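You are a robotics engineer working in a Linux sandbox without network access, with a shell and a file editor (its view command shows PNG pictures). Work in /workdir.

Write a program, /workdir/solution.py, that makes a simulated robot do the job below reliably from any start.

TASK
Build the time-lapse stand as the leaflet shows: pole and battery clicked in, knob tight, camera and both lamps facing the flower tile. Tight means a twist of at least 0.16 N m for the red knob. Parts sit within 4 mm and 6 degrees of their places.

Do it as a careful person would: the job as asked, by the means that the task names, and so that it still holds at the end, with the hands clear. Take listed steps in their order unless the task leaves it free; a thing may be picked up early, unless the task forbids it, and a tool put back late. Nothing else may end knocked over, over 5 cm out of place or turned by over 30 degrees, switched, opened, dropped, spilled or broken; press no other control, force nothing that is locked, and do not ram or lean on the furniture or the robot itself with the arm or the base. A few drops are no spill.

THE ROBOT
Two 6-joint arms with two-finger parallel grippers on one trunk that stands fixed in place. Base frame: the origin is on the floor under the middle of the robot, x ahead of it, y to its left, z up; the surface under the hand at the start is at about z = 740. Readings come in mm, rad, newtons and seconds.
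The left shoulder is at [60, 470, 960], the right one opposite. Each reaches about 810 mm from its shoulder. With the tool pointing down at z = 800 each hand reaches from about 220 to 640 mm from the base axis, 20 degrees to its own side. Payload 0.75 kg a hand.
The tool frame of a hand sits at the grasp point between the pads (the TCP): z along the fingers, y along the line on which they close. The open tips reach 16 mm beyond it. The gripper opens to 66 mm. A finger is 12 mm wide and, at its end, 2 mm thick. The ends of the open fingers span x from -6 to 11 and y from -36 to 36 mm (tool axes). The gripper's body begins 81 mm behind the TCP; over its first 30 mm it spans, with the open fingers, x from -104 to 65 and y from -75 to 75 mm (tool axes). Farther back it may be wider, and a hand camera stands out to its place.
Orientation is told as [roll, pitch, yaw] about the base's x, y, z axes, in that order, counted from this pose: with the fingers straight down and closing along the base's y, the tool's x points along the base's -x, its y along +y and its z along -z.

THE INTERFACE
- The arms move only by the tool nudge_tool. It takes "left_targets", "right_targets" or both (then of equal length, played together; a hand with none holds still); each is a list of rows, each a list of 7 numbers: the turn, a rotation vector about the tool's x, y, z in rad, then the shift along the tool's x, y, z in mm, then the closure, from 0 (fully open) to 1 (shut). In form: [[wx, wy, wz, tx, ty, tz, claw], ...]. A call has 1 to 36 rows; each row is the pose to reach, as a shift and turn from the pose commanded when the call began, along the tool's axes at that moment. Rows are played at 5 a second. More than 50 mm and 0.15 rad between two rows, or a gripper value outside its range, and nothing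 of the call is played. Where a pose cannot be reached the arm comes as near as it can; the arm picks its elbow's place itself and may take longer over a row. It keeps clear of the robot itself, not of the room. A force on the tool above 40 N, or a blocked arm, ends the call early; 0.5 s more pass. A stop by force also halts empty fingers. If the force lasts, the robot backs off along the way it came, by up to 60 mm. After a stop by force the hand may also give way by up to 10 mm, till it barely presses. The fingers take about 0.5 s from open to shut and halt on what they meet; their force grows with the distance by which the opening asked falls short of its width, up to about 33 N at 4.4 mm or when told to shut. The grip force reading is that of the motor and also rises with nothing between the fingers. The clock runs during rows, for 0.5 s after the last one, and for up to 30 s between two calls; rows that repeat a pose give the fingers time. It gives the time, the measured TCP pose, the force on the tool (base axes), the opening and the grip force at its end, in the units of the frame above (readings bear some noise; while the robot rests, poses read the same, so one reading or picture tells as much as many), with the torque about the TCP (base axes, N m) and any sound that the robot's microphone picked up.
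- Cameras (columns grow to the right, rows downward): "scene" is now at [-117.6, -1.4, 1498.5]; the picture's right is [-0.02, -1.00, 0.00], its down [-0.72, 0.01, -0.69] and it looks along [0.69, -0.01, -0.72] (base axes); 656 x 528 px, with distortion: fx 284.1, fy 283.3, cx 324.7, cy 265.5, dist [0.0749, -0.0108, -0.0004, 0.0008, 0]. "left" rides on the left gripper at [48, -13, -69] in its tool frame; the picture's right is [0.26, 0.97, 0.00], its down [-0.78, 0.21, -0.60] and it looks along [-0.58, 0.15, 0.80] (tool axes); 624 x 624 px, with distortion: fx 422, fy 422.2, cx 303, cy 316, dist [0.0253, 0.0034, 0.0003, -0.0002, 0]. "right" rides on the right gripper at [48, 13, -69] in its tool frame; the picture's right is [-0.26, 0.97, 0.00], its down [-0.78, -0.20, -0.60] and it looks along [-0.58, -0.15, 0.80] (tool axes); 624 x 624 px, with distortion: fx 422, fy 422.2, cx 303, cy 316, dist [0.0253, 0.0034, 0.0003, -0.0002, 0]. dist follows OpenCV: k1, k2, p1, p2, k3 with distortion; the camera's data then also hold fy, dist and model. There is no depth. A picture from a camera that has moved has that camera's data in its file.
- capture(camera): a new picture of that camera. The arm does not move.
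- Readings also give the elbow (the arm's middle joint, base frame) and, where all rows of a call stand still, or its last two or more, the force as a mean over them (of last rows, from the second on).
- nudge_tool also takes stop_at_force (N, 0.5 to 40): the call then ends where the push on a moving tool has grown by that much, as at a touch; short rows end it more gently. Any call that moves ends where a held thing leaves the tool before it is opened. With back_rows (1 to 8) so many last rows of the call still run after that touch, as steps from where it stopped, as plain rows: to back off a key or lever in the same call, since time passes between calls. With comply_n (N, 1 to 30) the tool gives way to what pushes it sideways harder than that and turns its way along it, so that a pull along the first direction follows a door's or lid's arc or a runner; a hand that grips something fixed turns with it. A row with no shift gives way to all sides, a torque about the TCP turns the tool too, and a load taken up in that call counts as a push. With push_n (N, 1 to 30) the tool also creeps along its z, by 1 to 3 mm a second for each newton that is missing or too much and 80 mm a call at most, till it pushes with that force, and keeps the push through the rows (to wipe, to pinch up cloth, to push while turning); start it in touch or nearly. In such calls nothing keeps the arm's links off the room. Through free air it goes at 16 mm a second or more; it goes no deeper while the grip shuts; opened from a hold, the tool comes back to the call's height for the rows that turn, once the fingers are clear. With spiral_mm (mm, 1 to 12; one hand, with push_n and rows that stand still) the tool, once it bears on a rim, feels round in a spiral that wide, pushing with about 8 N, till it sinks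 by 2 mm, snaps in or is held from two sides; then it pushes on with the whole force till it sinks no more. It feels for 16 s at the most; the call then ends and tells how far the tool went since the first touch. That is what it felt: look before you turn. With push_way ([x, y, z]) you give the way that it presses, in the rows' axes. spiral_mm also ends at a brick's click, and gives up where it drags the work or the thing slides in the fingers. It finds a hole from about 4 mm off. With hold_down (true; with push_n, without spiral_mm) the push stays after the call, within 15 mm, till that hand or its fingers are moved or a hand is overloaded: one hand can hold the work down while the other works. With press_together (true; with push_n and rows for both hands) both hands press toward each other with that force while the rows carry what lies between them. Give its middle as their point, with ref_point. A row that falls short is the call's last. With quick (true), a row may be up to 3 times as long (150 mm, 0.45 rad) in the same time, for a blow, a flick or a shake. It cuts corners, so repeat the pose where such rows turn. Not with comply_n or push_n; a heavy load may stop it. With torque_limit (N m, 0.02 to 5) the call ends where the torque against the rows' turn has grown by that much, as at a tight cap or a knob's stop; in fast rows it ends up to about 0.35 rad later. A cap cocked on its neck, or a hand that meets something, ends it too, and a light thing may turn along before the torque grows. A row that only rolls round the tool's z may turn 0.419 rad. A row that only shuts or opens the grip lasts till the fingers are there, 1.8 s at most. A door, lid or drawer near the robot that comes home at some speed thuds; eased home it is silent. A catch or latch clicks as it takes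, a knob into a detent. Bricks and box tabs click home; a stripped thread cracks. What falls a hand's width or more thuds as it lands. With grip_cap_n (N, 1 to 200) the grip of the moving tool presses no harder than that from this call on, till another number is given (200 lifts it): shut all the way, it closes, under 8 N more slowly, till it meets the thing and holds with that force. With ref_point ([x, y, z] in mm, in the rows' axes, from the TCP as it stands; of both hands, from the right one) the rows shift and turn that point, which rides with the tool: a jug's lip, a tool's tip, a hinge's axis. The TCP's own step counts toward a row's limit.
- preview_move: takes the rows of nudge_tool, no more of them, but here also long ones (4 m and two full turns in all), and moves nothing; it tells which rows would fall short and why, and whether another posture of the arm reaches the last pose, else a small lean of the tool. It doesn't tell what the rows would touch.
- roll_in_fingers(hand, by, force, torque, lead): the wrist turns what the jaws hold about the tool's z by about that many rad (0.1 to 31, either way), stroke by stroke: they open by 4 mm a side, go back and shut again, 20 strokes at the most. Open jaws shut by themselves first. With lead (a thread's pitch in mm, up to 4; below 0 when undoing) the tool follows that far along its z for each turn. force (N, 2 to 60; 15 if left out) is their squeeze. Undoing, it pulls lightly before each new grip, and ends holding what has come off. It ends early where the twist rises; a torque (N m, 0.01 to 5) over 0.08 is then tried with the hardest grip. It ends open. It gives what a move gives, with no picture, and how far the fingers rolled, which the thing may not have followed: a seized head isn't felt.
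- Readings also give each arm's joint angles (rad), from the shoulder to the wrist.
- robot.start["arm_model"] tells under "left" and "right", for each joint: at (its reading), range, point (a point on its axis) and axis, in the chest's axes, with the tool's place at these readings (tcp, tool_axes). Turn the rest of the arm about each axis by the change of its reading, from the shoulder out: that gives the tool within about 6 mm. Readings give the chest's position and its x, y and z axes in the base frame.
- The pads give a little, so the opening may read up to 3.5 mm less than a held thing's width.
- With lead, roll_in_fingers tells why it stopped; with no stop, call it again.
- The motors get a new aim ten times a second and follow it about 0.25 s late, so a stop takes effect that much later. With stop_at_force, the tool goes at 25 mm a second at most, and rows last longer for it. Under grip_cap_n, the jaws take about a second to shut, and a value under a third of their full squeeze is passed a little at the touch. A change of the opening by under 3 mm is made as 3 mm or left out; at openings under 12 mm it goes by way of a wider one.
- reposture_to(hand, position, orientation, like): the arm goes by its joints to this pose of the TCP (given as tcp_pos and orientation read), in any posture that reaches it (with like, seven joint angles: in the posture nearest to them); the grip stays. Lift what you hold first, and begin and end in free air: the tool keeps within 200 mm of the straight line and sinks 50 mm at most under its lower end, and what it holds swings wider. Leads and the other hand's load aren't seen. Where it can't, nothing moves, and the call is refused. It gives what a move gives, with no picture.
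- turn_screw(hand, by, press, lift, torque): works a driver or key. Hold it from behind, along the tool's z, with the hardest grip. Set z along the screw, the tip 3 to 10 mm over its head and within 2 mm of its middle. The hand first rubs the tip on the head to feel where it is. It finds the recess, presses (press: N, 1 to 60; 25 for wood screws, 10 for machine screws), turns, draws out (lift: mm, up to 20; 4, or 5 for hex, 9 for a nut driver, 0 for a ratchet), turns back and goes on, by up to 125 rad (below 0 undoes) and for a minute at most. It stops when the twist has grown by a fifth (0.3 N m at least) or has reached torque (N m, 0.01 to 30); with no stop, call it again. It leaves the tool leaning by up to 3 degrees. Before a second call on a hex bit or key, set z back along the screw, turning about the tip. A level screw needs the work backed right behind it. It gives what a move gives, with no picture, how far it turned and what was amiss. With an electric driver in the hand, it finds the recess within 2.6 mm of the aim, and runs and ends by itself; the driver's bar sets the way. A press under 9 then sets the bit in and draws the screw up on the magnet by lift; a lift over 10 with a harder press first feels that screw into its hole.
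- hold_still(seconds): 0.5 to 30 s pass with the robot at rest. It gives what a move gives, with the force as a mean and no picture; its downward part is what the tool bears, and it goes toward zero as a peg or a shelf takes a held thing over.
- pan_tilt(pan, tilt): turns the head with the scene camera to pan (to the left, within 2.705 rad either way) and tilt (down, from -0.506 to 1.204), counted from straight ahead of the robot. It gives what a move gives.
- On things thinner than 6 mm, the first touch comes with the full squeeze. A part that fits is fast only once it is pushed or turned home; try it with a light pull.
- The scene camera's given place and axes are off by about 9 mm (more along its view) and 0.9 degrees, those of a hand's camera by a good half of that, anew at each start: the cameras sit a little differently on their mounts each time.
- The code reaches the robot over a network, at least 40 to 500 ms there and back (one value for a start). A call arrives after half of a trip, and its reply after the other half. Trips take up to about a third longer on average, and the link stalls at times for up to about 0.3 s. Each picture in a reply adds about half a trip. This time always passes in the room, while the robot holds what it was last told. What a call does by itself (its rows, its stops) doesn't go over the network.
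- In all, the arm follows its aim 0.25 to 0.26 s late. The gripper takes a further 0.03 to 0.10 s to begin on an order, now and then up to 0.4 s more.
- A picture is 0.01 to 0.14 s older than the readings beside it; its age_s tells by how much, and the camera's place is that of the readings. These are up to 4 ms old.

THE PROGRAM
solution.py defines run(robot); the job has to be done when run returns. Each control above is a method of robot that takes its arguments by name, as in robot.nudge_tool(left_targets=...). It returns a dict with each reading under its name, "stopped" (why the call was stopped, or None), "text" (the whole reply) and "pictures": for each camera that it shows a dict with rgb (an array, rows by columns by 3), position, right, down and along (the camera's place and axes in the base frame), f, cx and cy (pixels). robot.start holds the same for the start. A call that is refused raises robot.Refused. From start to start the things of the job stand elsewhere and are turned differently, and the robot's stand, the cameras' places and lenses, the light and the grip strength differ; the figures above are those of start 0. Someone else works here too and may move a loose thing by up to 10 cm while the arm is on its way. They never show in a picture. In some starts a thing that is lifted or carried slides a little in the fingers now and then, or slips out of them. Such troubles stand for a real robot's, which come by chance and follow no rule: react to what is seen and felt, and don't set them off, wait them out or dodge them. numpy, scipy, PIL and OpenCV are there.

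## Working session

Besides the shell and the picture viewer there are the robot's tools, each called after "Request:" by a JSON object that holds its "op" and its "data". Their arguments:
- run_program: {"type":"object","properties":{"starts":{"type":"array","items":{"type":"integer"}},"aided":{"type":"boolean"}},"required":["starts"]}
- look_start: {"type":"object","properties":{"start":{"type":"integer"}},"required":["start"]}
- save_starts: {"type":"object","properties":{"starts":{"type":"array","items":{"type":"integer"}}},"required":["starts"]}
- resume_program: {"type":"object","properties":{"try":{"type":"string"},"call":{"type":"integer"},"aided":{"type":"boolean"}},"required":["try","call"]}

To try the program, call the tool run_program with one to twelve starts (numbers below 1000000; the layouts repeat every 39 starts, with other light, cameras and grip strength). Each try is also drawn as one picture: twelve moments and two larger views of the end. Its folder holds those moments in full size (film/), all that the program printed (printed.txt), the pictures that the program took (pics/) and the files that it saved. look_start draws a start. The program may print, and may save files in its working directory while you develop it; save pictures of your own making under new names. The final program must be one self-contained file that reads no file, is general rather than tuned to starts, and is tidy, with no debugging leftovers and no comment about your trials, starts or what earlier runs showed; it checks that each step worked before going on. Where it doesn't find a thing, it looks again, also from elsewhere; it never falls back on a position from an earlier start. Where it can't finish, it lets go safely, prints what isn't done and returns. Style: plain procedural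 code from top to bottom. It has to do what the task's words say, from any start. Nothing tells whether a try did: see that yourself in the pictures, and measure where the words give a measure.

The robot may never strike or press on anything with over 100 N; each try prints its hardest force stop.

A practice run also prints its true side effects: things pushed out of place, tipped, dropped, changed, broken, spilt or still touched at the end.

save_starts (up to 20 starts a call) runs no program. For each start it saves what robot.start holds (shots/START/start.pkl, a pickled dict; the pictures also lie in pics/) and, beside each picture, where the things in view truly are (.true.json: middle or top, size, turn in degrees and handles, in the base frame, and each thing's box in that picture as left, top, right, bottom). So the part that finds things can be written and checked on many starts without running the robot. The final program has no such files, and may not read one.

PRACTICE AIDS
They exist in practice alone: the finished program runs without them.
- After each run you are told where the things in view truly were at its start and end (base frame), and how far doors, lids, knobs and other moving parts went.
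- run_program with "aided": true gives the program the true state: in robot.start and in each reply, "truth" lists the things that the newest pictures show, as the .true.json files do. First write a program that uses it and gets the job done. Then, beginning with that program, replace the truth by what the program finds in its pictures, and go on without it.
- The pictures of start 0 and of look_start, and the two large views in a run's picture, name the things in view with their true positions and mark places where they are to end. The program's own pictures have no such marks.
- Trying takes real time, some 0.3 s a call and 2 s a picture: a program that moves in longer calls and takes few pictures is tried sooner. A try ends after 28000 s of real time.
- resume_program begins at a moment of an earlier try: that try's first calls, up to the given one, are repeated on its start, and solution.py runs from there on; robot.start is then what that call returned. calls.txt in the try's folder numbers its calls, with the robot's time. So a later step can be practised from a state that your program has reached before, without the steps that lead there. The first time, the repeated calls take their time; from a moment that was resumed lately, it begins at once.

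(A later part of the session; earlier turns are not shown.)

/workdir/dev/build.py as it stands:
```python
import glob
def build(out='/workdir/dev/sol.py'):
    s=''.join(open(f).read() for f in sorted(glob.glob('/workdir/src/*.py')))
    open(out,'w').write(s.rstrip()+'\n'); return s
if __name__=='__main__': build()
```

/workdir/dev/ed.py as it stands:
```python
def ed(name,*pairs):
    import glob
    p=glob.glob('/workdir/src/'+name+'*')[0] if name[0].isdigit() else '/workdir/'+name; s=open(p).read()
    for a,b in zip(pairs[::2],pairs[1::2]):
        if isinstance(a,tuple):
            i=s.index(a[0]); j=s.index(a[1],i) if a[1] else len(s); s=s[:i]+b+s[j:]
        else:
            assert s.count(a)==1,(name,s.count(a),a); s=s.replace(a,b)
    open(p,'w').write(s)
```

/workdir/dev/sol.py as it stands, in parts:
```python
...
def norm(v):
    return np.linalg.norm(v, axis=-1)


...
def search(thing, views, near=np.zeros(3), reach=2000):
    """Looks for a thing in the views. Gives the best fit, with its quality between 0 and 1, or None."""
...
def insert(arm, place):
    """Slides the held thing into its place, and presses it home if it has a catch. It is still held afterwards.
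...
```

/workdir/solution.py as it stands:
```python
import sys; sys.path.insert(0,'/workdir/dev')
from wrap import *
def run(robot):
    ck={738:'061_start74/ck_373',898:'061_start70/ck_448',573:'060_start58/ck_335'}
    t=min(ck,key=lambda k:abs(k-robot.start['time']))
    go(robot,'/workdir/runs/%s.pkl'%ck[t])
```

```bash
cd /workdir && grep -h "grip" runs/061_start70/log.txt | head -5; python - <<'E'
import glob,re,numpy as np
rows=[]
for f in sorted(glob.glob('/workdir/runs/0[56][0-9]_*/log.txt')):
    n=int(f.split('/')[-2][:3])
    if n<58: continue
    for l in open(f):
        m=re.search(r'grip (\w+) ([\d.]+) (\d+) \[([^\]]*)\]',l)
        if m:
            v=np.array([float(x) for x in m.group(4).replace(',',' ').split()])
            if np.linalg.norm(v[:3])>0.1 or np.linalg.norm(v[3:])>5:
                if float(m.group(2))>0.68: print(f.split('/')[-2],l.strip()[:140])
E
```

```text
[146] grip battery 0.98 101 [-0.  -1.4  0.  -0.7  0.  -2. ]
[148] grip battery 0.98 101 [ 0.  -0.3 -0.   0.   0.  -0. ]
[166] grip battery 0.95 74 [-0.  -0.5  0.  -1.1 -0.1 -0.4]
[169] grip battery 0.94 74 [-0.  -0.2  0.   0.1 -0.  -0.2]
[180] grip battery 0.91 74 [ 0.   1.2  0.  -0.2  0.1  0.5]
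058_start13 [115] grip battery 0.98 77 [-0.   0.2  0.  -0.6  0.2 -1. ]
058_start13 [118] grip battery 0.95 77 [ 0.   0.2 -0.  -0.1  0.   0. ]
058_start13 [127] grip battery 0.94 82 [ 0.   4.6  0.  -0.7 -0.   0. ]
058_start13 [151] grip battery 0.95 81 [-0.   0.5 -0.1 -3.1  0.3 -0.2]
058_start13 [164] grip battery 0.95 78 [ 0.   0.8  0.1  0.1 -0.  -0.3]
058_start13 [186] grip tile 0.99 112 [-0.  -0.3 -0.   0.   0.1 -0.5]
058_start13 [189] grip tile 1.0 112 [-0.   0.3  0.   0.  -0.  -0.2]
058_start13 [198] grip tile 1.0 112 [ 0.   0.2 -0.  -0.1 -0.1 -0.2]
058_start13 [217] grip lamp 0.86 93 [-0.  -1.  -0.1 -7.2  0.4  8.3]
058_start13 [234] grip lamp 0.95 85 [ 0.1  3.4  0.1 -0.6 -0.1  0.5]
058_start13 [250] grip lamp 0.84 92 [-0.  -0.8 -0.  -0.1  0.   0.3]
058_start13 [267] grip lamp 0.94 55 [-0.   0.3  0.  -0.4  0.1 -0.8]
058_start13 [269] grip lamp 0.95 66 [-0.  -0.4  0.1 -0.1 -0.   5.6]
058_start13 [289] grip lamp 0.84 63 [-0.   1.2 -0.1 -0.2 -0.1 -1.2]
058_start13 [292] grip lamp 0.74 65 [-0.  -1.6  0.1  0.6  0.1 -0.1]
058_start13 [301] grip lamp 0.81 64 [ 0.   2.9 -0.  -0.8 -0.   0.3]
058_start13 [318] grip pole 0.78 127 [-0.1 -0.6  0.1  0.4  0.1 -1.7]
058_start13 [339] grip pole 0.85 126 [ 0.4  0.5 -0.3 -0.1  0.  -0.5]
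058_start13 [348] grip pole 0.85 125 [-0.1  0.2  0.  -0.1 -0.  -0. ]
058_start13 [355] grip pole 0.69 124 [-0.2 -2.9  0.1 -1.2  0.1 -0.5]
058_start13 [377] grip boom 0.91 234 [ 0.2 -0.3 -0.3 -1.   0.3 -0.4]
058_start13 [380] grip boom 0.89 250 [-0.1  2.9  0.3 -0.  -0.1  1.3]
058_start13 [406] grip knob 0.86 75 [ 0.   1.3 -0.  -0.6  0.2 -1.7]
058_start13 [409] grip knob 0.84 73 [-0.   2.8  0.   1.5  0.   7.9]
058_start13 [877] grip camera 0.95 227 [ 0.  -0.5 -0.  -0.5  0.1 -0.7]
058_start13 [881] grip camera 0.92 227 [-0.  -0.2  0.   0.   0.  -0.1]
058_start2 [172] grip battery 0.99 108 [-0.   0.5 -0.  -0.3  0.3 -2. ]
058_start2 [198] grip battery 0.95 99 [ 0.  -0.8 -0.   2.3  0.2 -1.2]
058_start2 [219] grip battery 0.98 88 [-0.1 -0.8  0.   0.2  0.  -2.4]
058_start2 [221] grip battery 0.98 88 [-0.  -0.3  0.   0.2 -0.  -0.1]
058_start2 [227] grip battery 0.96 88 [ 0.   0.2 -0.  -0.1 -0.   0. ]
058_start2 [249] grip tile 0.77 136 [ 0.1 -3.6  0.  -0.9 -0.   0.3]
058_start2 [252] grip tile 0.93 136 [-0.   3.1 -0.1  0.2 -0.1 -1.4]
058_start2 [269] grip tile 0.99 136 [-0.  -0.2  0.   0.  -0.   0. ]
058_start2 [289] grip lamp 0.98 120 [ 0.  -0.9 -0.   0.5  0.1  0.1]
058_start2 [313] grip lamp 0.97 72 [-0.  -0.1 -0.1  0.7 -0.1 -1.2]
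058_start2 [323] grip lamp 0.91 71 [-0.   0.6 -0.   0.2  0.1  0.4]
058_start2 [343] grip lamp 0.8 103 [-0.  -0.1 -0.1 -0.3 -0.1  0.2]
058_start2 [349] grip lamp 0.79 103 [ 0.1 -0.5 -0.  -0.3 -0.1 -0.2]
058_start2 [397] grip lamp 0.9 95 [ 0.  -1.2  0.1  0.1 -0.1 -0.6]
058_start2 [416] grip pole 0.92 104 [-0.1 -0.8 -0.   1.9  0.2 -0.3]
058_start2 [428] grip pole 0.87 95 [  0.1  -0.6  -0.1  -7.6   0.1 -12.6]
058_start2 [484] grip boom 0.89 183 [ 0.  -0.2  0.  -0.  -0.   0. ]
058_start2 [501] grip knob 0.86 85 [ 0.   1.7 -0.   0.5  0.1 -1.4]
058_start2 [503] grip knob 0.9 85 [-0.  -0.5  0.   0.3  0.  -0.2]
058_start2 [1004] grip camera 0.94 234 [-0.  -0.4  0.   0.9 -0.1 -1.1]
058_start2 [1033] grip weight 0.95 96 [-0.  -0.2  0.   1.8 -0.1 -1.3]
058_start2 [1036] grip weight 0.96 96 [ 0.   0.3 -0.   0.1 -0.  -0.1]
058_start42 [140] grip pole 0.86 92 [ 0.1 -0.6 -0.2 -0.1  0.4 -0.3]
058_start42 [142] grip pole 0.91 92 [-0.1 -0.6 -0.  -0.6  0.1  0.5]
058_start42 [164] grip battery 0.98 96 [ 0.   0.2 -0.  -0.   0.   0. ]
058_start42 [185] grip battery 0.97 101 [-0.  -0.9  0.   1.2  0.3 -1.2]
058_start42 [188] grip battery 0.97 95 [ 0.   3.6 -0.  -1.8 -0.1  3.8]
058_start42 [197] grip battery 0.9 92 [-0.   0.8  0.   0.  -0.1 -0.3]
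058_start42 [219] grip tile 0.97 112 [-0.  -0.1  0.1 -0.2 -0.2 -0.6]
058_start42 [222] grip tile 0.97 112 [-0.   0.2 -0.   0.2  0.1 -0.4]
058_start42 [236] grip tile 1.0 112 [ 0.  -0.2  0.  -0.2 -0.1  0.2]
058_start42 [252] grip lamp 0.79 113 [-0.3  0.2  0.   0.4  0.3  0.1]
058_start42 [255] grip lamp 0.78 111 [-0.1 -1.   0.1  0.4 -0.  -0.8]
058_start42 [264] grip lamp 0.79 106 [ 0.2 -1.8 -0.1  0.4 -0.2  0.2]
058_start42 [275] grip lamp 0.84 106 [-0.1 -0.8  0.   0.3  0.1 -1.1]
058_start42 [316] grip lamp 0.91 87 [ 0.   0.5  0.   0.6  0.1 -0.1]
058_start42 [318] grip lamp 0.87 87 [ 0.  -0.2  0.   0.1  0.  -0. ]
058_start42 [337] grip lamp 0.97 63 [ 0.1  0.3  0.1  1.3  0.4 -0.9]
058_start42 [339] grip lamp 0.96 68 [-0.  -2.8 -0.1  0.7 -0.2  0.3]
058_start42 [348] grip lamp 0.79 65 [-0.   2.5 -0.   0.4 -0.  -0.6]
058_start42 [365] grip pole 0.77 84 [ 0.1  3.   0.   1.9  0.1 -2.6]
058_start42 [384] grip pole 0.79 90 [ 0.  -2.8  0.1 -0.1  0.  -0.6]
058_start42 [404] grip boom 0.93 339 [-0.  -0.1  0.3  0.2 -0.  -0.7]
058_start42 [425] grip boom 0.94 213 [ 0.2 -0.1 -0.1  0.2  0.1 -1.1]
058_start42 [454] grip knob 0.9 66 [-0.   0.5 -0.   0.2 -0.1 -0.4]
058_start42 [642] grip camera 0.95 234 [-0.1 -0.2  0.1 -0.3 -0.1 -1. ]
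058_start42 [674] grip weight 0.91 80 [ 0.  -0.6  0.  -0.1  0.2 -0.8]
058_start42 [677] grip weight 0.94 80 [ 0.  -0.7  0.  -0.1 -0.  -0. ]
058_start45 [181] grip pole 0.81 92 [ 0.1  0.4 -0.2  1.4  0.7 -4.4]
058_start45 [183] grip pole 0.73 92 [ 0.  -0.6  0.   0.3  0.   0.7]
058_start45 [205] grip battery 0.95 108 [ 0.  -0.6 -0.   0.  -0.1  0.1]
058_start45 [223] grip battery 0.96 97 [-0.  -0.1  0.1 -0.8  0.3 -1.4]
058_start45 [225] grip battery 0.97 97 [ 0.   0.3  0.  -0.  -0.   0. ]
058_start45 [245] grip battery 0.93 74 [-0.   0.5 -0.   0.1 -0.  -0.3]
058_start45 [258] grip battery 0.92 71 [-0.   0.4  0.   0.1  0.  -0. ]
058_start45 [308] grip lamp 0.95 99 [ 0.1  0.3  0.1 -0.3  0.2 -1.7]
058_start45 [317] grip lamp 0.77 94 [-0.   2.4 -0.1 -2.4  0.2  1.6]
058_start45 [333] grip lamp 0.87 62 [ 0.1 -0.7  0.  -0.9  0.2 -0.9]
058_start45 [335] grip lamp 0.77 62 [-0.  -0.4 -0.   0.1 -0.  -0.4]
058_start45 [348] grip lamp 0.79 62 [-0.   0.9 -0.   0.  -0.1 -0.2]
058_start45 [371] grip lamp 0.93 100 [ 0.1  0.1  0.2  1.2  0.3 -1.5]
058_start45 [382] grip lamp 0.81 100 [-0.  -0.9 -0.   0.2 -0.  -0. ]
058_start45 [413] grip boom 0.92 191 [ 0.  -0.3  0.2  0.   0.1 -0.5]
058_start45 [441] grip pole 0.88 83 [ 0.1 -0.2 -0.1  0.4  0.6 -1.3]
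058_start45 [444] grip pole 0.93 82 [-0.   1.1  0.   1.1 -0.2 -0.5]
058_start45 [471] grip boom 0.94 179 [ 0.2  0.7 -0.1 -0.   0.2 -0.9]
058_start45 [475] grip boom 0.91 179 [-0.   0.3  0.  -0.1 -0.   0.1]
058_start45 [490] grip boom 0.82 179 [ 0.   0.8 -0.   0.2  0.  -0.3]
058_start45 [507] grip knob 0.7 75 [ 0.  -0.2 -0.  -0.6  0.  -0.6]
058_start45 [698] grip camera 0.92 234 [-0.   0.2  0.1 -0.9  0.  -0.3]
058_start45 [701] grip camera 0.92 234 [ 0.   0.2 -0.   0.   0.  -0. ]
058_start45 [711] grip camera 0.93 234 [-0.  -0.2  0.  -0.   0.  -0. ]
058_start45 [728] grip weight 0.95 74 [ 0.   0.6  0.  -0.1  0.2  0.1]
058_start45 [731] grip weight 0.87 74 [ 0.   0.4  0.  -0.  -0.  -0.2]
058_start45 [737] grip weight 0.92 74 [-0.   0.6  0.  -0.  -0.  -0. ]
058_start47 [143] grip battery 0.96 97 [ 0.   0.7 -0.  -1.8  0.1 -1.8]
058_start47 [158] grip battery 0.74 97 [-0.   9.   0.  -3.6  0.1  1.5]
058_start47 [183] grip battery 0.97 81 [-0.   1.2 -0.   0.1  0.1 -0.4]
058_start47 [202] grip battery 0.9 80 [-0.  -0.8  0.   0.2  0.  -0.1]
058_start47 [225] grip tile 0.98 144 [ 0.   0.2 -0.   0.   0.  -0.2]
058_start47 [253] grip lamp 0.82 48 [0.1 3.5 0.1 1.7 0.4 2. ]
058_start47 [255] grip lamp 0.8 48 [-0.   1.2 -0.   0.6 -0.   0.9]
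058_start47 [287] grip lamp 0.9 70 [-0.   0.4  0.  -0.5  0.  -1.1]
058_start47 [290] grip lamp 0.92 69 [ 0.1  2.8 -0.   0.1  0.   4. ]
058_start47 [307] grip lamp 0.8 69 [-0.1  2.4 -0.  -0.7  0.   0.7]
058_start47 [344] grip lamp 0.91 71 [-0.   0.7 -0.   0.   0.  -1.3]
058_start47 [347] grip lamp 0.89 72 [ 0.  -1.4 -0.  -0.3  0.1 -1. ]
058_start47 [367] grip lamp 0.91 65 [-0.   0.6 -0.  -0.4 -0.  -0.2]
058_start47 [370] grip lamp 0.79 63 [ 0.   4.2  0.  -0.4  0.1  0.5]
058_start47 [378] grip lamp 0.85 63 [ 0.   0.3 -0.   0.   0.   0. ]
058_start47 [400] grip pole 0.84 136 [ 0.3 -0.7 -0.2 -0.5  0.  -1.7]
058_start47 [402] grip pole 0.9 135 [ 0.1 -0.1 -0.1  0.2 -0.1 -0.1]
058_start47 [408] grip pole 0.87 136 [-0.2 -1.4  0.1 -0.2  0.1  0. ]
058_start47 [429] grip boom 0.91 311 [ 0.1  0.  -0.5 -1.   0.2 -0.4]
058_start47 [432] grip boom 0.91 359 [-0.   6.8  0.6 -1.2 -0.1  1.2]
058_start47 [459] grip knob 0.83 83 [ 0.   1.7 -0.   0.   0.1 -1.9]
058_start47 [462] grip knob 0.84 84 [ 0.  -0.3  0.   0.1  0.  -0.1]
058_start47 [645] grip camera 0.93 244 [ 0.1  0.  -0.1 -0.1  0.1 -1.3]
058_start47 [647] grip camera 0.92 244 [-0.1  0.7  0.1  0.1 -0.   3.2]
058_start47 [658] grip camera 0.91 244 [ 0.  -0.4  0.  -0.1  0.   0.1]
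058_start47 [680] grip weight 0.89 89 [ 0.   4.3 -0.  -1.  -0.1  2.6]
058_start47 [688] grip weight 0.9 90 [ 0.   0.4 -0.  -0.1 -0.   0.2]
058_start57 [174] grip battery 0.98 108 [ 0.  -0.1 -0.1  0.3  0.2 -1.1]
058_start57 [177] grip battery 0.98 108 [ 0.  -0.2  0.   0.1 -0.  -0.1]
058_start57 [196] grip battery 0.98 97 [-0.  -1.4  0.   1.2  0.1 -1.5]
058_start57 [224] grip battery 0.97 94 [ 0.  -0.7 -0.   1.5  0.1 -1.9]
058_start57 [226] grip battery 0.97 94 [-0.  -0.2  0.   0.1 -0.  -0. ]
058_start57 [248] grip battery 0.99 80 [ 0.   0.4 -0.   0.1 -0.1 -0.2]
058_start57 [278] grip tile 0.95 144 [-0.  -0.1  0.1  1.   0.  -0.9]
058_start57 [281] grip tile 0.99 144 [ 0.  -0.5  0.1  0.6 -0.   4.4]
058_start57 [289] grip tile 0.97 144 [ 0.  -0.2 -0.  -0.1 -0.1  0.2]
058_start57 [308] grip lamp 0.89 92 [ 0.  -2.6  0.1 -3.   0.   1.7]
058_start57 [315] grip lamp 0.91 91 [-0.  -0.9 -0.1  0.8 -0.2 -0.7]
058_start57 [331] grip lamp 0.84 71 [-0.1  2.2 -0.   0.6  0.   0. ]
058_start57 [334] grip lamp 0.8 71 [ 0.1 -0.2  0.   0.2 -0.  -0.1]
058_start57 [342] grip lamp 0.8 71 [-0.   0.2 -0.  -0.1  0.1  0.1]
058_start57 [361] grip lamp 0.74 83 [ 0.   2.2 -0.3 -0.5  0.5  1.5]
058_start57 [388] grip lamp 0.92 85 [-0.  -2.3  0.1  0.6 -0.  -0.5]
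058_start57 [407] grip pole 0.82 130 [ 0.   0.4  0.1  0.5  0.1 -2.1]
058_start57 [418] grip pole 0.87 130 [ 0.2  0.8 -0.1 -0.2  0.2  0.1]
058_start57 [441] grip boom 0.92 220 [ 0.  -0.4  0.  -0.5  0.1 -0.8]
058_start57 [443] grip boom 0.92 220 [-0.   0.3  0.  -0.   0.   0. ]
058_start57 [451] grip boom 0.84 218 [-0.  -0.2 -0.   0.  -0.  -0.1]
058_start57 [471] grip knob 0.88 70 [-0.  -0.7  0.   0.2 -0.   0.1]
058_start57 [656] grip camera 0.83 244 [ 0.  -0.2  0.  -0.1  0.   0.1]
058_start57 [676] grip weight 0.9 74 [ 0.   0.2  0.  -0.1 -0.  -0. ]
058_start69 [159] grip pole 0.94 90 [ 0.   0.5 -0.1 -0.5  0.1 -0.3]
058_start69 [162] grip pole 0.89 90 [ 0.  -0.4 -0.  -0.7  0.   0.6]
058_start69 [184] grip battery 0.96 104 [-0.  -0.4  0.1  1.5  0.2 -0.4]
058_start69 [203] grip battery 0.75 101 [ 0.   0.1 -0.1 -0.1  0.   0. ]
058_start69 [226] grip tile 0.88 136 [ 0.1 -1.8 -0.  -1.2 -0.2 -0.8]
058_start69 [228] grip tile 0.98 136 [-0.1  1.9  0.1  0.2  0.1 -0.9]
058_start69 [254] grip lamp 0.93 116 [-0.2 -1.1  0.   0.5  0.1 -0.2]
058_start69 [264] grip lamp 0.82 116 [ 0.2 -0.2 -0.  -0.1  0.1 -0.2]
058_start69 [280] grip lamp 0.92 87 [ 0.  -0.3 -0.  -0.2 -0.  -1. ]
058_start69 [289] grip lamp 0.86 83 [ 0.1 -0.2  0.   0.4 -0.1 -0.2]
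058_start69 [305] grip pole 0.81 61 [ 0.   8.3  0.1  3.3 -0.2 -0.9]
058_start69 [307] grip pole 0.85 61 [-0.   0.3 -0.  -1.  -0.1  0.5]
058_start69 [317] grip pole 0.83 64 [ 0.  -1.8 -0.  -0.2  0.3  0.5]
058_start69 [336] grip boom 0.89 197 [-0.   0.4 -0.   1.5 -0.1 -1.4]
058_start69 [356] grip boom 0.93 237 [ 0.1 -0.1 -0.2  0.4 -0.1 -0.7]
058_start69 [384] grip knob 0.76 72 [ 0.   0.3 -0.   0.8  0.1 -1. ]
058_start69 [386] grip knob 0.88 72 [-0.  -0.8  0.   0.3 -0.1  0.1]
058_start69 [515] grip knob 0.83 68 [-0.  15.1  0.  -2.2 -0.1  2.1]
058_start69 [517] grip knob 0.74 68 [ 0.  -2.4 -0.1 -0.4 -0.   4.4]
058_start69 [546] grip knob 0.76 70 [ 0.   3.4  0.  -0.8  0.   1. ]
058_start69 [556] grip knob 0.83 69 [-0.   1.2  0.  -0.4 -0.1 -0.3]
058_start69 [565] grip knob 0.82 69 [-0.  -0.5  0.   0.  -0.  -0.2]
058_start69 [605] grip knob 0.89 62 [-0.   1.7  0.   0.2 -0.   0.5]
058_start69 [648] grip knob 0.87 66 [-0.   3.6  0.   0.8 -0.  -0.1]
058_start69 [688] grip knob 0.87 71 [-0.   0.5  0.  -0.2 -0.   0.1]
058_start69 [718] grip knob 0.86 86 [ 0.  -0.7 -0.   1.5  0.1 -0.4]
058_start69 [769] grip knob 0.87 70 [-0.   0.3  0.   0.5 -0.  -1.2]
058_start69 [808] grip knob 0.93 50 [-0.   1.   0.   0.8  0.  -0.4]
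058_start69 [839] grip knob 0.89 86 [-0.  11.3  0.  -2.2  0.   0.4]
058_start69 [859] grip knob 0.87 71 [-0.   1.   0.   0.8  0.   0.3]
058_start69 [886] grip knob 0.84 86 [-0.   0.3  0.   0.1  0.  -0.1]
058_start69 [911] grip knob 0.85 72 [-0.   0.6  0.   1.4  0.  -1.3]
058_start69 [939] grip knob 0.84 86 [-0.  -0.2  0.  -0.3  0.  -1.3]
058_start69 [980] grip knob 0.88 73 [-0.  -0.2  0.   1.8  0.  -0.9]
058_start69 [1011] grip knob 0.82 98 [ -0.1 -15.2   0.    1.2  -0.   -1.8]
058_start77 [80] grip lamp 0.92 58 [ 0.   0.8  0.  -0.5  0.  -1.1]
058_start77 [150] grip lamp 0.92 59 [ 0.   1.2 -0.  -0.5  0.  -1.3]
058_start77 [153] grip lamp 0.94 58 [-0.  -0.2  0.   0.4 -0.  -0.2]
058_start77 [176] grip pole 0.86 88 [ 0.1 -0.9 -0.2  0.6  0.3 -2.4]
058_start77 [179] grip pole 0.9 86 [-0.1 -1.1  0.  -0.1  0.1  0.3]
058_start77 [198] grip battery 0.98 108 [ 0.  -0.4 -0.1 -1.3  0.2 -1.2]
058_start77 [219] grip battery 0.98 108 [-0.   0.2  0.   0.1  0.1 -1. ]
058_start77 [239] grip battery 0.92 98 [ 0.  -0.8 -0.   1.1  0.1 -1.9]
058_start77 [253] grip battery 0.98 101 [ 0.  -1.3 -0.   0.3  0.  -0.2]
058_start77 [281] grip tile 0.97 112 [-0.1  0.4  0.1 -0.  -0.2 -0.3]
058_start77 [283] grip tile 1.0 112 [ 0.  -0.5 -0.   0.2  0.  -0.3]
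058_start77 [298] grip tile 1.0 112 [ 0.   1.3 -0.  -0.1 -0.1 -0.3]
058_start77 [314] grip lamp 0.95 80 [ 0.   0.2  0.   0.8  0.1 -1. ]
058_start77 [328] grip lamp 0.86 78 [-0.  -0.7 -0.1  0.4 -0.1 -0.6]
058_start77 [344] grip lamp 0.69 117 [ 0.   1.7 -0.1 -0.4  0.1  0.4]
058_start77 [346] grip lamp 0.89 116 [ 0.1 -1.2  0.   0.3 -0.  -0.5]
058_start77 [363] grip lamp 0.82 113 [-0.  -1.8  0.   0.2  0.  -0.6]
058_start77 [379] grip lamp 0.96 58 [ 0.   1.  -0.  -0.1  0.1 -1. ]
058_start77 [411] grip lamp 0.92 77 [-0.  -2.1 -0.   0.2 -0.1 -0.4]
058_start77 [427] grip pole 0.78 90 [ 0.1  0.2  0.1  0.4  0.2 -0.2]
058_start77 [429] grip pole 0.83 90 [-0.   0.2  0.   0.2 -0.2 -0.5]
058_start77 [454] grip boom 0.95 121 [-0.   0.2 -0.1 -0.2 -0.1  0.3]
058_start77 [489] grip knob 0.89 73 [ 0.   0.8  0.  -0.   0.1 -1.3]
058_start77 [491] grip knob 0.87 73 [-0.   0.4  0.   0.2 -0.  -0.4]
058_start77 [676] grip camera 0.94 227 [-0.  -1.1  0.  -1.1 -0.2 -1.4]
058_start77 [702] grip weight 0.92 71 [ 0.   0.5  0.  -1.   0.1 -1. ]
058_start77 [705] grip weight 0.96 71 [ 0.   0.2  0.  -0.1 -0.  -0. ]
< truncated lines 220-700 >
....3]
061_start65 [608] grip weight 0.91 93 [ 0.  -0.3  0.   0.6  0.2 -0.1]
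061_start66 [118] grip battery 0.92 92 [ 0.   0.1 -0.1  0.1  0.1  0.5]
061_start66 [138] grip battery 0.98 80 [ 0.  -0.5  0.  -0.6  0.1 -0.4]
061_start66 [141] grip battery 0.98 80 [-0.   1.   0.1 -1.2  0.1  1.4]
061_start66 [168] grip tile 0.95 136 [-0.  -0.9  0.2  0.   0.1 -0.5]
061_start66 [196] grip lamp 0.94 52 [-0.1  0.9 -0.1  0.4 -0.3 -1.3]
061_start66 [199] grip lamp 0.96 50 [0.  0.2 0.  0.  0.  0.1]
061_start66 [222] grip lamp 0.93 49 [ 0.  -0.3 -0.1  1.5 -0.1 -1. ]
061_start66 [225] grip lamp 0.93 52 [ 0.1 -1.2  0.1 -1.9  0.2  2.5]
061_start66 [233] grip lamp 0.9 51 [-0.1  1.  -0.1  0.1  0.1  0.6]
061_start66 [250] grip lamp 0.86 107 [-0.3  0.   0.   0.1  0.2 -0.6]
061_start66 [252] grip lamp 0.73 108 [ 0.1  0.2 -0.  -0.2  0.   0.4]
061_start66 [259] grip lamp 0.85 95 [ 0.1 -2.4 -0.   0.7 -0.1 -0.7]
061_start66 [275] grip lamp 0.89 123 [ 0.1 -0.6 -0.5 -0.7  0.5 -0. ]
061_start66 [313] grip lamp 0.78 64 [-0.   0.3 -0.   0.1  0.1  0.2]
061_start66 [331] grip pole 0.91 55 [-0.1 -0.2  0.1  0.1  0.1 -0.1]
061_start66 [342] grip pole 0.87 56 [ 0.  -0.2 -0.  -0.1 -0.   0. ]
061_start66 [360] grip boom 0.92 229 [ 0.1 -0.6  0.  -0.3  0.3 -1. ]
061_start66 [384] grip boom 0.83 249 [ 0.  -0.3 -0.2 -0.3  0.3 -0.6]
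061_start66 [386] grip boom 0.81 251 [-0.   3.5  0.4 -3.6 -0.1 12.2]
061_start66 [413] grip knob 0.86 85 [ 0.  -0.3 -0.   0.4  0.1 -1.2]
061_start66 [425] grip knob 0.83 86 [ 0.   0.3 -0.  -0.  -0.  -0.1]
061_start66 [617] grip camera 0.97 244 [ 0.  -0.2  0.  -0.3  0.2 -0.7]
061_start66 [619] grip camera 0.93 244 [-0.   0.6  0.1  0.1 -0.   5.5]
061_start66 [625] grip camera 0.92 244 [ 0.  -0.9  0.  -0.1 -0.   0.3]
061_start66 [645] grip weight 0.92 106 [ 0.  -0.7  0.   0.2  0.   0.1]
061_start66 [668] grip weight 0.95 105 [-0.  -0.2  0.  -0.   0.2 -0.7]
061_start67 [112] grip battery 0.98 108 [-0.  -0.3 -0.  -0.3  0.1 -1.2]
061_start67 [114] grip battery 0.97 108 [ 0.   0.2 -0.  -0.  -0.  -0. ]
061_start67 [134] grip battery 0.99 97 [-0.   0.2 -0.  -0.7  0.1 -2.3]
061_start67 [137] grip battery 0.98 97 [ 0.   0.9 -0.  -0.2 -0.  -0.1]
061_start67 [148] grip battery 0.7 97 [-0.1  1.4  0.1  0.  -0.1 -1.7]
061_start67 [168] grip tile 0.95 112 [-0.  -0.2  0.1  0.1 -0.1 -0.1]
061_start67 [171] grip tile 1.0 136 [ 0.   1.1  0.  -1.4  0.   5.4]
061_start67 [186] grip tile 0.96 136 [ 0.  -0.4 -0.   0.  -0.1 -0.8]
061_start67 [204] grip lamp 0.95 60 [ 0.  -0.3 -0.  -1.1  0.  -1. ]
061_start67 [208] grip lamp 0.89 59 [-0.   1.3 -0.  -0.1 -0.1  1.1]
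061_start67 [227] grip lamp 0.93 60 [ 0.   2.1  0.  -0.4  0.1  0.2]
061_start67 [236] grip lamp 0.89 60 [ 0.   0.2  0.  -0.1  0.   0.1]
061_start67 [259] grip lamp 0.9 97 [ 0.   0.3 -0.   0.2 -0.1 -0. ]
061_start67 [261] grip lamp 0.93 97 [ 0.  -1.7  0.1  0.5  0.  -0.1]
061_start67 [281] grip lamp 0.98 79 [-0.  -0.1 -0.1 -0.4 -0.1 -0.7]
061_start67 [290] grip lamp 0.96 79 [ 0.1 -0.6  0.1  0.5  0.3  0.2]
061_start67 [309] grip pole 0.81 134 [ 0.4 -0.6 -0.2  0.6  0.2 -1.9]
061_start67 [311] grip pole 0.89 134 [ 0.  -0.1  0.1  0.1 -0.2 -0. ]
061_start67 [321] grip pole 0.8 133 [-0.6 -3.9  0.2 -1.2  0.2 -0.1]
061_start67 [354] grip boom 0.89 199 [ 0.1 -0.5 -0.1 -0.4  0.  -1. ]
061_start67 [357] grip boom 0.89 207 [-0.   0.7  0.1 -4.  -0.   2.8]
061_start67 [391] grip knob 0.88 79 [-0.   0.8  0.  -0.5  0.  -1. ]
061_start67 [911] grip camera 0.94 227 [ 0.  -0.4 -0.  -0.3 -0.  -0.5]
061_start67 [914] grip camera 0.93 227 [-0.   4.   0.1 -2.1 -0.   2.3]
061_start67 [942] grip weight 0.92 74 [ 0.  -0.4  0.   0.   0.2 -0.2]
061_start70 [146] grip battery 0.98 101 [-0.  -1.4  0.  -0.7  0.  -2. ]
061_start70 [148] grip battery 0.98 101 [ 0.  -0.3 -0.   0.   0.  -0. ]
061_start70 [166] grip battery 0.95 74 [-0.  -0.5  0.  -1.1 -0.1 -0.4]
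061_start70 [169] grip battery 0.94 74 [-0.  -0.2  0.   0.1 -0.  -0.2]
061_start70 [180] grip battery 0.91 74 [ 0.   1.2  0.  -0.2  0.1  0.5]
061_start70 [236] grip tile 0.86 136 [-0.  -0.6  0.  -0.2 -0.2 -0.3]
061_start70 [246] grip tile 0.83 136 [ 0.  -0.3 -0.  -0.1 -0.   0.2]
061_start70 [263] grip lamp 0.91 64 [ 0.1 -0.2 -0.  -0.1  0.1 -0.4]
061_start70 [267] grip lamp 0.84 64 [-0.   0.4  0.   0.   0.  -0. ]
061_start70 [278] grip lamp 0.85 64 [ 0.  -0.7 -0.   0.1 -0.  -0.1]
061_start70 [284] grip lamp 0.87 64 [-0.  -0.6  0.   0.1 -0.  -0. ]
061_start70 [301] grip lamp 0.92 73 [ 0.1  0.6  0.2 -1.3  0.1 -0.1]
061_start70 [326] grip lamp 0.91 60 [-0.   0.8 -0.   0.3  0.  -0.8]
061_start70 [328] grip lamp 0.86 61 [ 0.   0.5  0.1 -0.7 -0.1  0.7]
061_start70 [358] grip lamp 0.9 123 [ 0.  -0.3  0.   0.1 -0.  -0.2]
061_start70 [374] grip pole 0.93 65 [-0.1 -0.2  0.   1.3  0.  -0.7]
061_start70 [387] grip pole 0.74 68 [ -0.2  -4.4   0.1  -5.1  -0.1 -11.6]
061_start70 [428] grip boom 0.92 178 [ 0.   0.2 -0.1  0.6 -0.  -0.6]
061_start70 [459] grip knob 0.81 85 [ 0.  -0.3 -0.   1.3 -0.  -1.7]
061_start70 [462] grip knob 0.81 73 [-0.  -6.8  0.   3.   0.1  2.2]
061_start70 [889] grip camera 0.87 234 [ 0.  -0.3 -0.1  0.2 -0.  -0.8]
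061_start70 [892] grip camera 0.94 234 [ 0.   0.2  0.   0.  -0.   0. ]
061_start70 [898] grip camera 0.94 234 [ 0.  -0.6  0.  -0.1 -0.   0.1]
061_start70 [916] grip weight 0.97 97 [-0.   0.5  0.  -0.1 -0.1 -1.3]
061_start70 [918] grip weight 0.96 97 [ 0.  -0.2 -0.   0.  -0.  -0. ]
061_start70 [932] grip weight 0.83 98 [ 0.  -1.  -0.  16.   0.1 12.4]
061_start70 [960] grip weight 0.89 73 [-0.   0.6 -0.  -1.2 -0.1  0.2]
061_start70 [966] grip weight 0.91 73 [-0.  -0.3 -0.  -0.   0.   0. ]
061_start72 [78] grip battery 0.96 84 [-0.  -0.3  0.1 -1.4  0.1 -0.6]
061_start72 [80] grip battery 1.0 84 [ 0. -1. -0. -0.  0. -0.]
061_start72 [98] grip battery 0.92 97 [ 0.   0.8 -0.1 -1.   0.1 -0. ]
061_start72 [100] grip battery 0.92 97 [ 0.  -0.7 -0.   0.2 -0.  -0.5]
061_start72 [106] grip battery 0.89 97 [ 0.   0.9 -0.  -0.8  0.1  0.4]
061_start72 [126] grip tile 0.97 112 [-0.   0.5  0.   0.2 -0.3 -0.8]
061_start72 [166] grip lamp 0.97 62 [ 0.   0.9  0.  -0.5  0.  -0.2]
061_start72 [187] grip lamp 0.97 102 [-0.  -0.2 -0.  -0.4 -0.2 -0.7]
061_start72 [206] grip lamp 0.86 103 [-0.  -0.7 -0.1  0.1  0.1 -0.4]
061_start72 [224] grip lamp 0.93 64 [-0.   0.6 -0.  -0.7 -0.  -0.4]
061_start72 [252] grip pole 0.76 78 [ 0.  -0.6  0.  -1.1  0.1 -1.8]
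061_start72 [254] grip pole 0.72 78 [ 0.   0.2 -0.   0.1  0.   0.1]
061_start72 [271] grip pole 0.75 77 [ 0.1  0.2  0.   0.2  0.1 -0.2]
061_start72 [295] grip boom 0.9 183 [-0.  -0.2  0.2 -0.5 -0.2 -0.7]
061_start72 [297] grip boom 0.91 184 [ 0.   0.3 -0.  -0.1 -0.   0.1]
061_start72 [304] grip boom 0.86 183 [-0.  -0.2 -0.   0.  -0.  -0. ]
061_start72 [326] grip knob 0.86 68 [ 0.   0.6  0.  -0.7  0.1 -1.5]
061_start72 [328] grip knob 0.9 67 [-0.   0.4 -0.  -0.  -0.1 -0.2]
061_start72 [349] grip knob 0.82 72 [-0.   1.1 -0.   0.3 -0.2 -2.5]
061_start72 [351] grip knob 0.75 73 [ 0.   0.7  0.   0.   0.  -0. ]
061_start72 [542] grip camera 0.95 227 [-0.1 -1.6  0.1 -0.8 -0.3 -0.9]
061_start72 [545] grip camera 0.91 227 [ 0.  -0.3 -0.   0.   0.  -0.1]
061_start72 [551] grip camera 0.93 227 [ 0.  -0.5 -0.   0.1  0.  -0.1]
061_start72 [573] grip weight 0.98 74 [ 0.   0.6  0.  -3.   0.  -0.8]
061_start72 [575] grip weight 0.99 74 [ 0.  -0.3  0.   0.   0.   0. ]
061_start72 [585] grip weight 0.99 74 [-0.  -0.2 -0.   0.  -0.  -0. ]
061_start74 [104] grip battery 0.93 92 [ 0.  -1.4 -0.1  0.2  0.1  0. ]
061_start74 [110] grip battery 0.99 92 [-0.   0.4  0.  -0.   0.   0.1]
061_start74 [132] grip tile 0.98 136 [ 0.   0.5 -0.  -0.1 -0.1 -1.1]
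061_start74 [135] grip tile 0.98 136 [-0.   0.3  0.  -0.1 -0.  -0.2]
061_start74 [143] grip tile 0.99 136 [-0.   0.2  0.  -0.  -0.  -0.3]
061_start74 [160] grip lamp 0.9 69 [-0.1 -0.1 -0.   0.2 -0.1 -0.7]
061_start74 [175] grip lamp 0.93 64 [ 0.   1.8  0.  -0.2 -0.1 -0.2]
061_start74 [204] grip lamp 0.85 70 [ 0.   0.2  0.   0.5 -0.   0.3]
061_start74 [231] grip lamp 0.69 81 [ 0.1 -8.2 -0.1  3.  -0.6 -1.3]
061_start74 [233] grip lamp 0.76 80 [ 0.   0.3  0.  -0.1 -0.  -0.2]
061_start74 [266] grip pole 0.91 68 [ 0.1  0.2  0.1  0.6  0.2 -0.9]
061_start74 [281] grip pole 0.81 74 [-0.1 -3.6 -0.1  0.4 -0.3 -0.8]
061_start74 [300] grip boom 0.88 174 [ 0.  -0.5 -0.1  1.2 -0.   0. ]
061_start74 [312] grip boom 0.87 174 [-0.  -0.2  0.   0.1  0.  -0.1]
061_start74 [340] grip knob 0.91 67 [ 0.   1.5 -0.  -0.7  0.  -0.9]
061_start74 [342] grip knob 0.87 67 [-0.  -2.   0.   0.4 -0.   0. ]
061_start74 [366] grip knob 0.82 86 [ 0.  -0.2  0.   0.1  0.  -0.1]
061_start74 [385] grip knob 0.86 73 [-0.   1.1  0.  -0.2 -0.1 -0.9]
061_start74 [387] grip knob 0.83 73 [-0.  -0.2 -0.   0.2 -0.  -0.1]
061_start74 [433] grip knob 0.89 80 [ 0.  -0.2  0.  -0.1  0.2 -0.2]
061_start74 [454] grip knob 0.91 97 [ 0.  -0.3 -0.   0.6  0.1 -0.2]
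061_start74 [476] grip knob 0.83 73 [-0.   0.3  0.   1.  -0.1 -1.5]
061_start74 [478] grip knob 0.82 73 [ 0.  -1.1 -0.   0.3  0.1  0. ]
061_start74 [526] grip knob 0.72 74 [ 0.   0.8 -0.1 -0.5 -0.3 -1. ]
061_start74 [529] grip knob 0.71 75 [ 0.   2.5 -0.  -0.7  0.1  0. ]
061_start74 [549] grip knob 0.88 98 [ 0.  -0.5 -0.   0.1 -0.  -0.6]
061_start74 [551] grip knob 0.94 98 [ 0.   0.4  0.   0.1  0.1 -0.5]
061_start74 [569] grip knob 0.8 73 [-0.   0.2 -0.   1.5 -0.1 -1.3]
061_start74 [571] grip knob 0.83 73 [ 0.   0.3  0.   0.1  0.  -0.1]
061_start74 [1088] grip weight 0.96 101 [ 0.   0.3 -0.   3.6  0.2 -3.4]
061_start74 [1102] grip weight 0.98 100 [ 0.  -9.3 -0.  -0.3  0.  -3.3]
061_start74 [1134] grip weight 0.95 103 [ -0.  -12.3   0.1   8.2  -0.  -13.4]
061_start74 [1145] grip weight 0.96 103 [ -0.  -10.4   0.    5.4  -0.1  -9.3]
061_start74 [1162] grip weight 0.94 103 [ 0.   3.9 -0.  14.3  0.1 10.6]
061_start75 [108] grip battery 0.94 95 [-0.   0.3  0.  -9.5 -0.   8. ]
061_start75 [111] grip battery 0.93 95 [ 0.   0.3 -0.  -0.1 -0.  -0.1]
061_start75 [118] grip battery 0.71 95 [ 0.  -0.9 -0.   0.1  0.   0.1]
061_start75 [155] grip tile 0.98 112 [ 0.   0.8 -0.  -0.5 -0.2 -1. ]
061_start75 [158] grip tile 1.0 112 [-0.  -0.3 -0.   0.1  0.  -0.3]
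061_start75 [166] grip tile 0.98 112 [-0.  -0.8  0.   0.1 -0.1 -0.3]
061_start75 [198] grip lamp 0.91 72 [ 0.1 -5.4  0.1  1.1  0.  -0.4]
061_start75 [223] grip lamp 0.91 77 [ 0.  -1.9  0.   0.4 -0.  -0.2]
061_start75 [237] grip lamp 0.94 78 [ 0.  -0.5  0.   0.  -0.  -0. ]
061_start75 [244] grip lamp 0.94 77 [-0.   0.5 -0.   0.   0.  -0. ]
061_start75 [261] grip lamp 0.91 112 [-0.2  0.   0.   3.5  0.2 12. ]
061_start75 [263] grip lamp 0.91 115 [ 0.   1.1 -0.  -0.4 -0.   0.6]
061_start75 [273] grip lamp 0.88 111 [ 0.1 -1.4 -0.   0.6 -0.  -0.8]
061_start75 [313] grip lamp 0.9 96 [-0.2  3.6  0.2 -0.   0.2  0.9]
061_start75 [315] grip lamp 0.83 99 [ 0.   0.5 -0.1  0.3 -0.1 -0.5]
061_start75 [324] grip lamp 0.81 95 [ 0.1 -0.5 -0.1  0.  -0.1 -0.1]
061_start75 [345] grip pole 0.76 73 [ 0.   0.3 -0.  -0.4 -0.1 -0.1]
061_start75 [363] grip pole 0.87 75 [-0.1 -0.6 -0.   0.1  0.  -0.6]
061_start75 [385] grip boom 0.95 204 [ 0.   0.2 -0.3  0.6  0.  -0.6]
061_start75 [394] grip boom 0.86 204 [-0.   0.1  0.1 -0.1 -0.  -0. ]
061_start75 [411] grip knob 0.88 109 [ 0.   0.6 -0.  -0.5  0.1 -0.8]
061_start75 [413] grip knob 0.91 109 [ 0.  -0.2 -0.   0.   0.  -0. ]
061_start75 [431] grip knob 0.98 62 [-0.  -0.2  0.  -0.9  0.   0.1]
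061_start75 [433] grip knob 0.95 63 [ 0.   0.5 -0.  -0.3  0.1  0.5]
061_start75 [452] grip knob 0.89 88 [-0.   0.9  0.   0.8  0.1 -1.9]
061_start75 [455] grip knob 0.87 88 [-0.   0.4  0.   0.1 -0.1 -0.3]
061_start75 [640] grip camera 0.96 227 [-0.   0.7  0.1 -0.5 -0.1 -1.2]
061_start75 [642] grip camera 0.91 227 [ 0.   0.2 -0.   0.1  0.  -0.1]
061_start75 [669] grip weight 0.96 98 [-0.  -1.7  0.   0.5  0.   0.1]
061_start75 [692] grip weight 0.92 99 [ 0.1  2.  -0.1 14.3  0.  14. ]
061_start75 [717] grip weight 0.98 100 [-0.  -0.3 -0.  -1.1  0.   0.4]
061_start76 [163] grip battery 0.96 92 [ 0.1 -0.8 -0.   0.4  0.2 -0.9]
061_start76 [167] grip battery 0.97 92 [-0.  -0.2  0.   0.   0.   0. ]
061_start76 [173] grip battery 0.95 92 [-0.  -0.2  0.   0.1 -0.  -0.1]
061_start76 [194] grip tile 0.82 136 [ 0.1 -2.5 -0.  -0.5 -0.2  0.2]
061_start76 [197] grip tile 0.97 136 [-0.1  2.8 -0.   0.1  0.1 -1. ]
061_start76 [208] grip tile 0.88 136 [ 0.  -0.7 -0.  -0.1 -0.1  0.1]
061_start76 [227] grip lamp 0.87 106 [ 0.   0.6  0.1  0.2  0.  -0.5]
061_start76 [229] grip lamp 0.99 100 [ 0.   0.5 -0.1  0.1  0.1  0.1]
061_start76 [239] grip lamp 0.9 96 [ 0.  -0.4  0.1  0.  -0.1 -0.3]
061_start76 [256] grip lamp 0.93 83 [ 0.   0.2 -0.  -0.2  0.1 -0.4]
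061_start76 [282] grip pole 0.78 165 [-0.1 -1.7 -0.3  0.4  0.   0.4]
061_start76 [284] grip pole 0.83 162 [-0.   1.5 -0.2  0.5 -0.  -0.5]
061_start76 [290] grip pole 0.87 163 [ 0.1 -0.4  0.2 -0.5  0.1  0.4]
061_start76 [310] grip boom 0.88 334 [-0.   0.1 -0.1  0.4 -0.2 -0.8]
061_start76 [337] grip knob 0.89 67 [ 0.  -0.8 -0.  -0.3  0.2 -0.2]
061_start76 [339] grip knob 0.88 68 [ 0.   0.5 -0.  -0.   0.  -0.1]
061_start76 [358] grip knob 0.87 70 [-0.   0.2  0.   0.7 -0.2 -0.5]
061_start76 [360] grip knob 0.82 70 [-0.  -0.2 -0.   0.2  0.  -0.4]
061_start76 [533] grip camera 0.78 180 [ 0.   0.7 -0.1  0.6 -0.   0.4]
061_start76 [535] grip camera 0.91 183 [-0.1 -1.   0.  -0.1  0.  -0. ]
061_start76 [555] grip camera 0.92 234 [ 0.  -0.4 -0.  -0.4 -0.1 -0.9]
061_start76 [558] grip camera 0.89 234 [-0.   0.2 -0.   0.  -0.  -0. ]
061_start76 [565] grip camera 0.91 234 [-0.  -0.3  0.   0.1  0.  -0.2]
061_start76 [581] grip weight 0.96 96 [ 0.  -0.4 -0.  -0.3  0.2 -0.2]
061_start76 [602] grip weight 0.95 103 [-0.   0.2  0.   1.  -0.1 -0.2]
062_start74 [385] grip knob 0.85 72 [-0.   1.2 -0.   0.2 -0.1 -0.8]
062_start74 [395] grip knob 0.84 73 [-0.   0.2  0.   0.   0.   0. ]
062_start74 [403] grip knob 0.8 72 [-0.  -1.5  0.   0.5 -0.   0.1]
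062_start74 [411] grip knob 0.84 73 [ 0.  -1.   0.   0.3  0.1  0.2]
062_start74 [419] grip knob 0.82 73 [-0.  -0.4  0.  -0.2 -0.1  0.2]
062_start74 [429] grip knob 0.84 72 [ 0.  -2.6 -0.   0.4  0.  -0.2]
062_start74 [437] grip knob 0.84 72 [ 0.   0.6  0.  -0.1  0.   0.2]
062_start74 [451] grip knob 0.86 70 [-0.  -1.  -0.   0.2  0.  -0. ]
062_start74 [459] grip knob 0.84 69 [-0.  -0.9 -0.   0.3 -0.   0.1]
063_start74 [385] grip knob 0.86 72 [-0.   0.9 -0.  -0.1 -0.1 -0.6]
063_start74 [387] grip knob 0.83 74 [-0.  -0.3  0.   0.2 -0.  -0.1]
063_start74 [883] grip camera 0.95 234 [ 0.  -0.8  0.   0.4 -0.  -0.8]
063_start74 [892] grip camera 0.92 209 [ 0.  -0.2 -0.   0.   0.  -0.1]
064_start70 [459] grip knob 0.83 85 [ 0.  -0.3  0.   1.1  0.  -1.6]
064_start70 [462] grip knob 0.82 73 [-0.  -6.3  0.   2.7  0.1  2.5]
064_start70 [866] grip camera 0.89 234 [-0.  -0.4  0.  -0.  -0.1 -0.6]
064_start70 [909] grip weight 0.82 25 [ -0.   16.    0.  -12.8   0.1   9.2]
064_start70 [911] grip weight 0.98 92 [  0.  -20.   -0.   17.1  -0.   -1. ]
064_start70 [921] grip weight 0.97 99 [-0.  -2.4  0.   0.8 -0.  -0.2]
064_start70 [985] grip weight 0.9 33 [ 0.   3.7 -0.  -1.1  0.1 -0. ]
```

```bash
cd /workdir && python - <<'E'
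import sys; sys.path.insert(0,'dev')
from ed import ed
ed('80',"""    if best.score > (0.5 if norm(slip[:3]) < 0.1 and norm(slip[3:]) < 5 else 0.68) and best.amount > 15:
""","""    score, amount = (0.5, 15) if norm(slip[:3]) < 0.1 and norm(slip[3:]) < 5 else (0.68, 40)
    if best.score > score and best.amount > amount:
""")
E
python dev/final.py /workdir/solution.py && python -c "
import ast;ast.parse(open('/workdir/solution.py').read())" && grep -n "open(\|import \|pickle\|np.load" solution.py; rm -rf /tmp/src_065; cp -r src /tmp/src_065; df -h /workdir | tail -1
```

```text
2381 lines -> /workdir/solution.py
7:import re
8:from contextlib import suppress
10:import cv2
11:import numpy as np
12:from scipy.optimize import least_squares
13:from scipy.spatial.transform import Rotation
/dev/vda        252G  7.9G   74G  10% /
```

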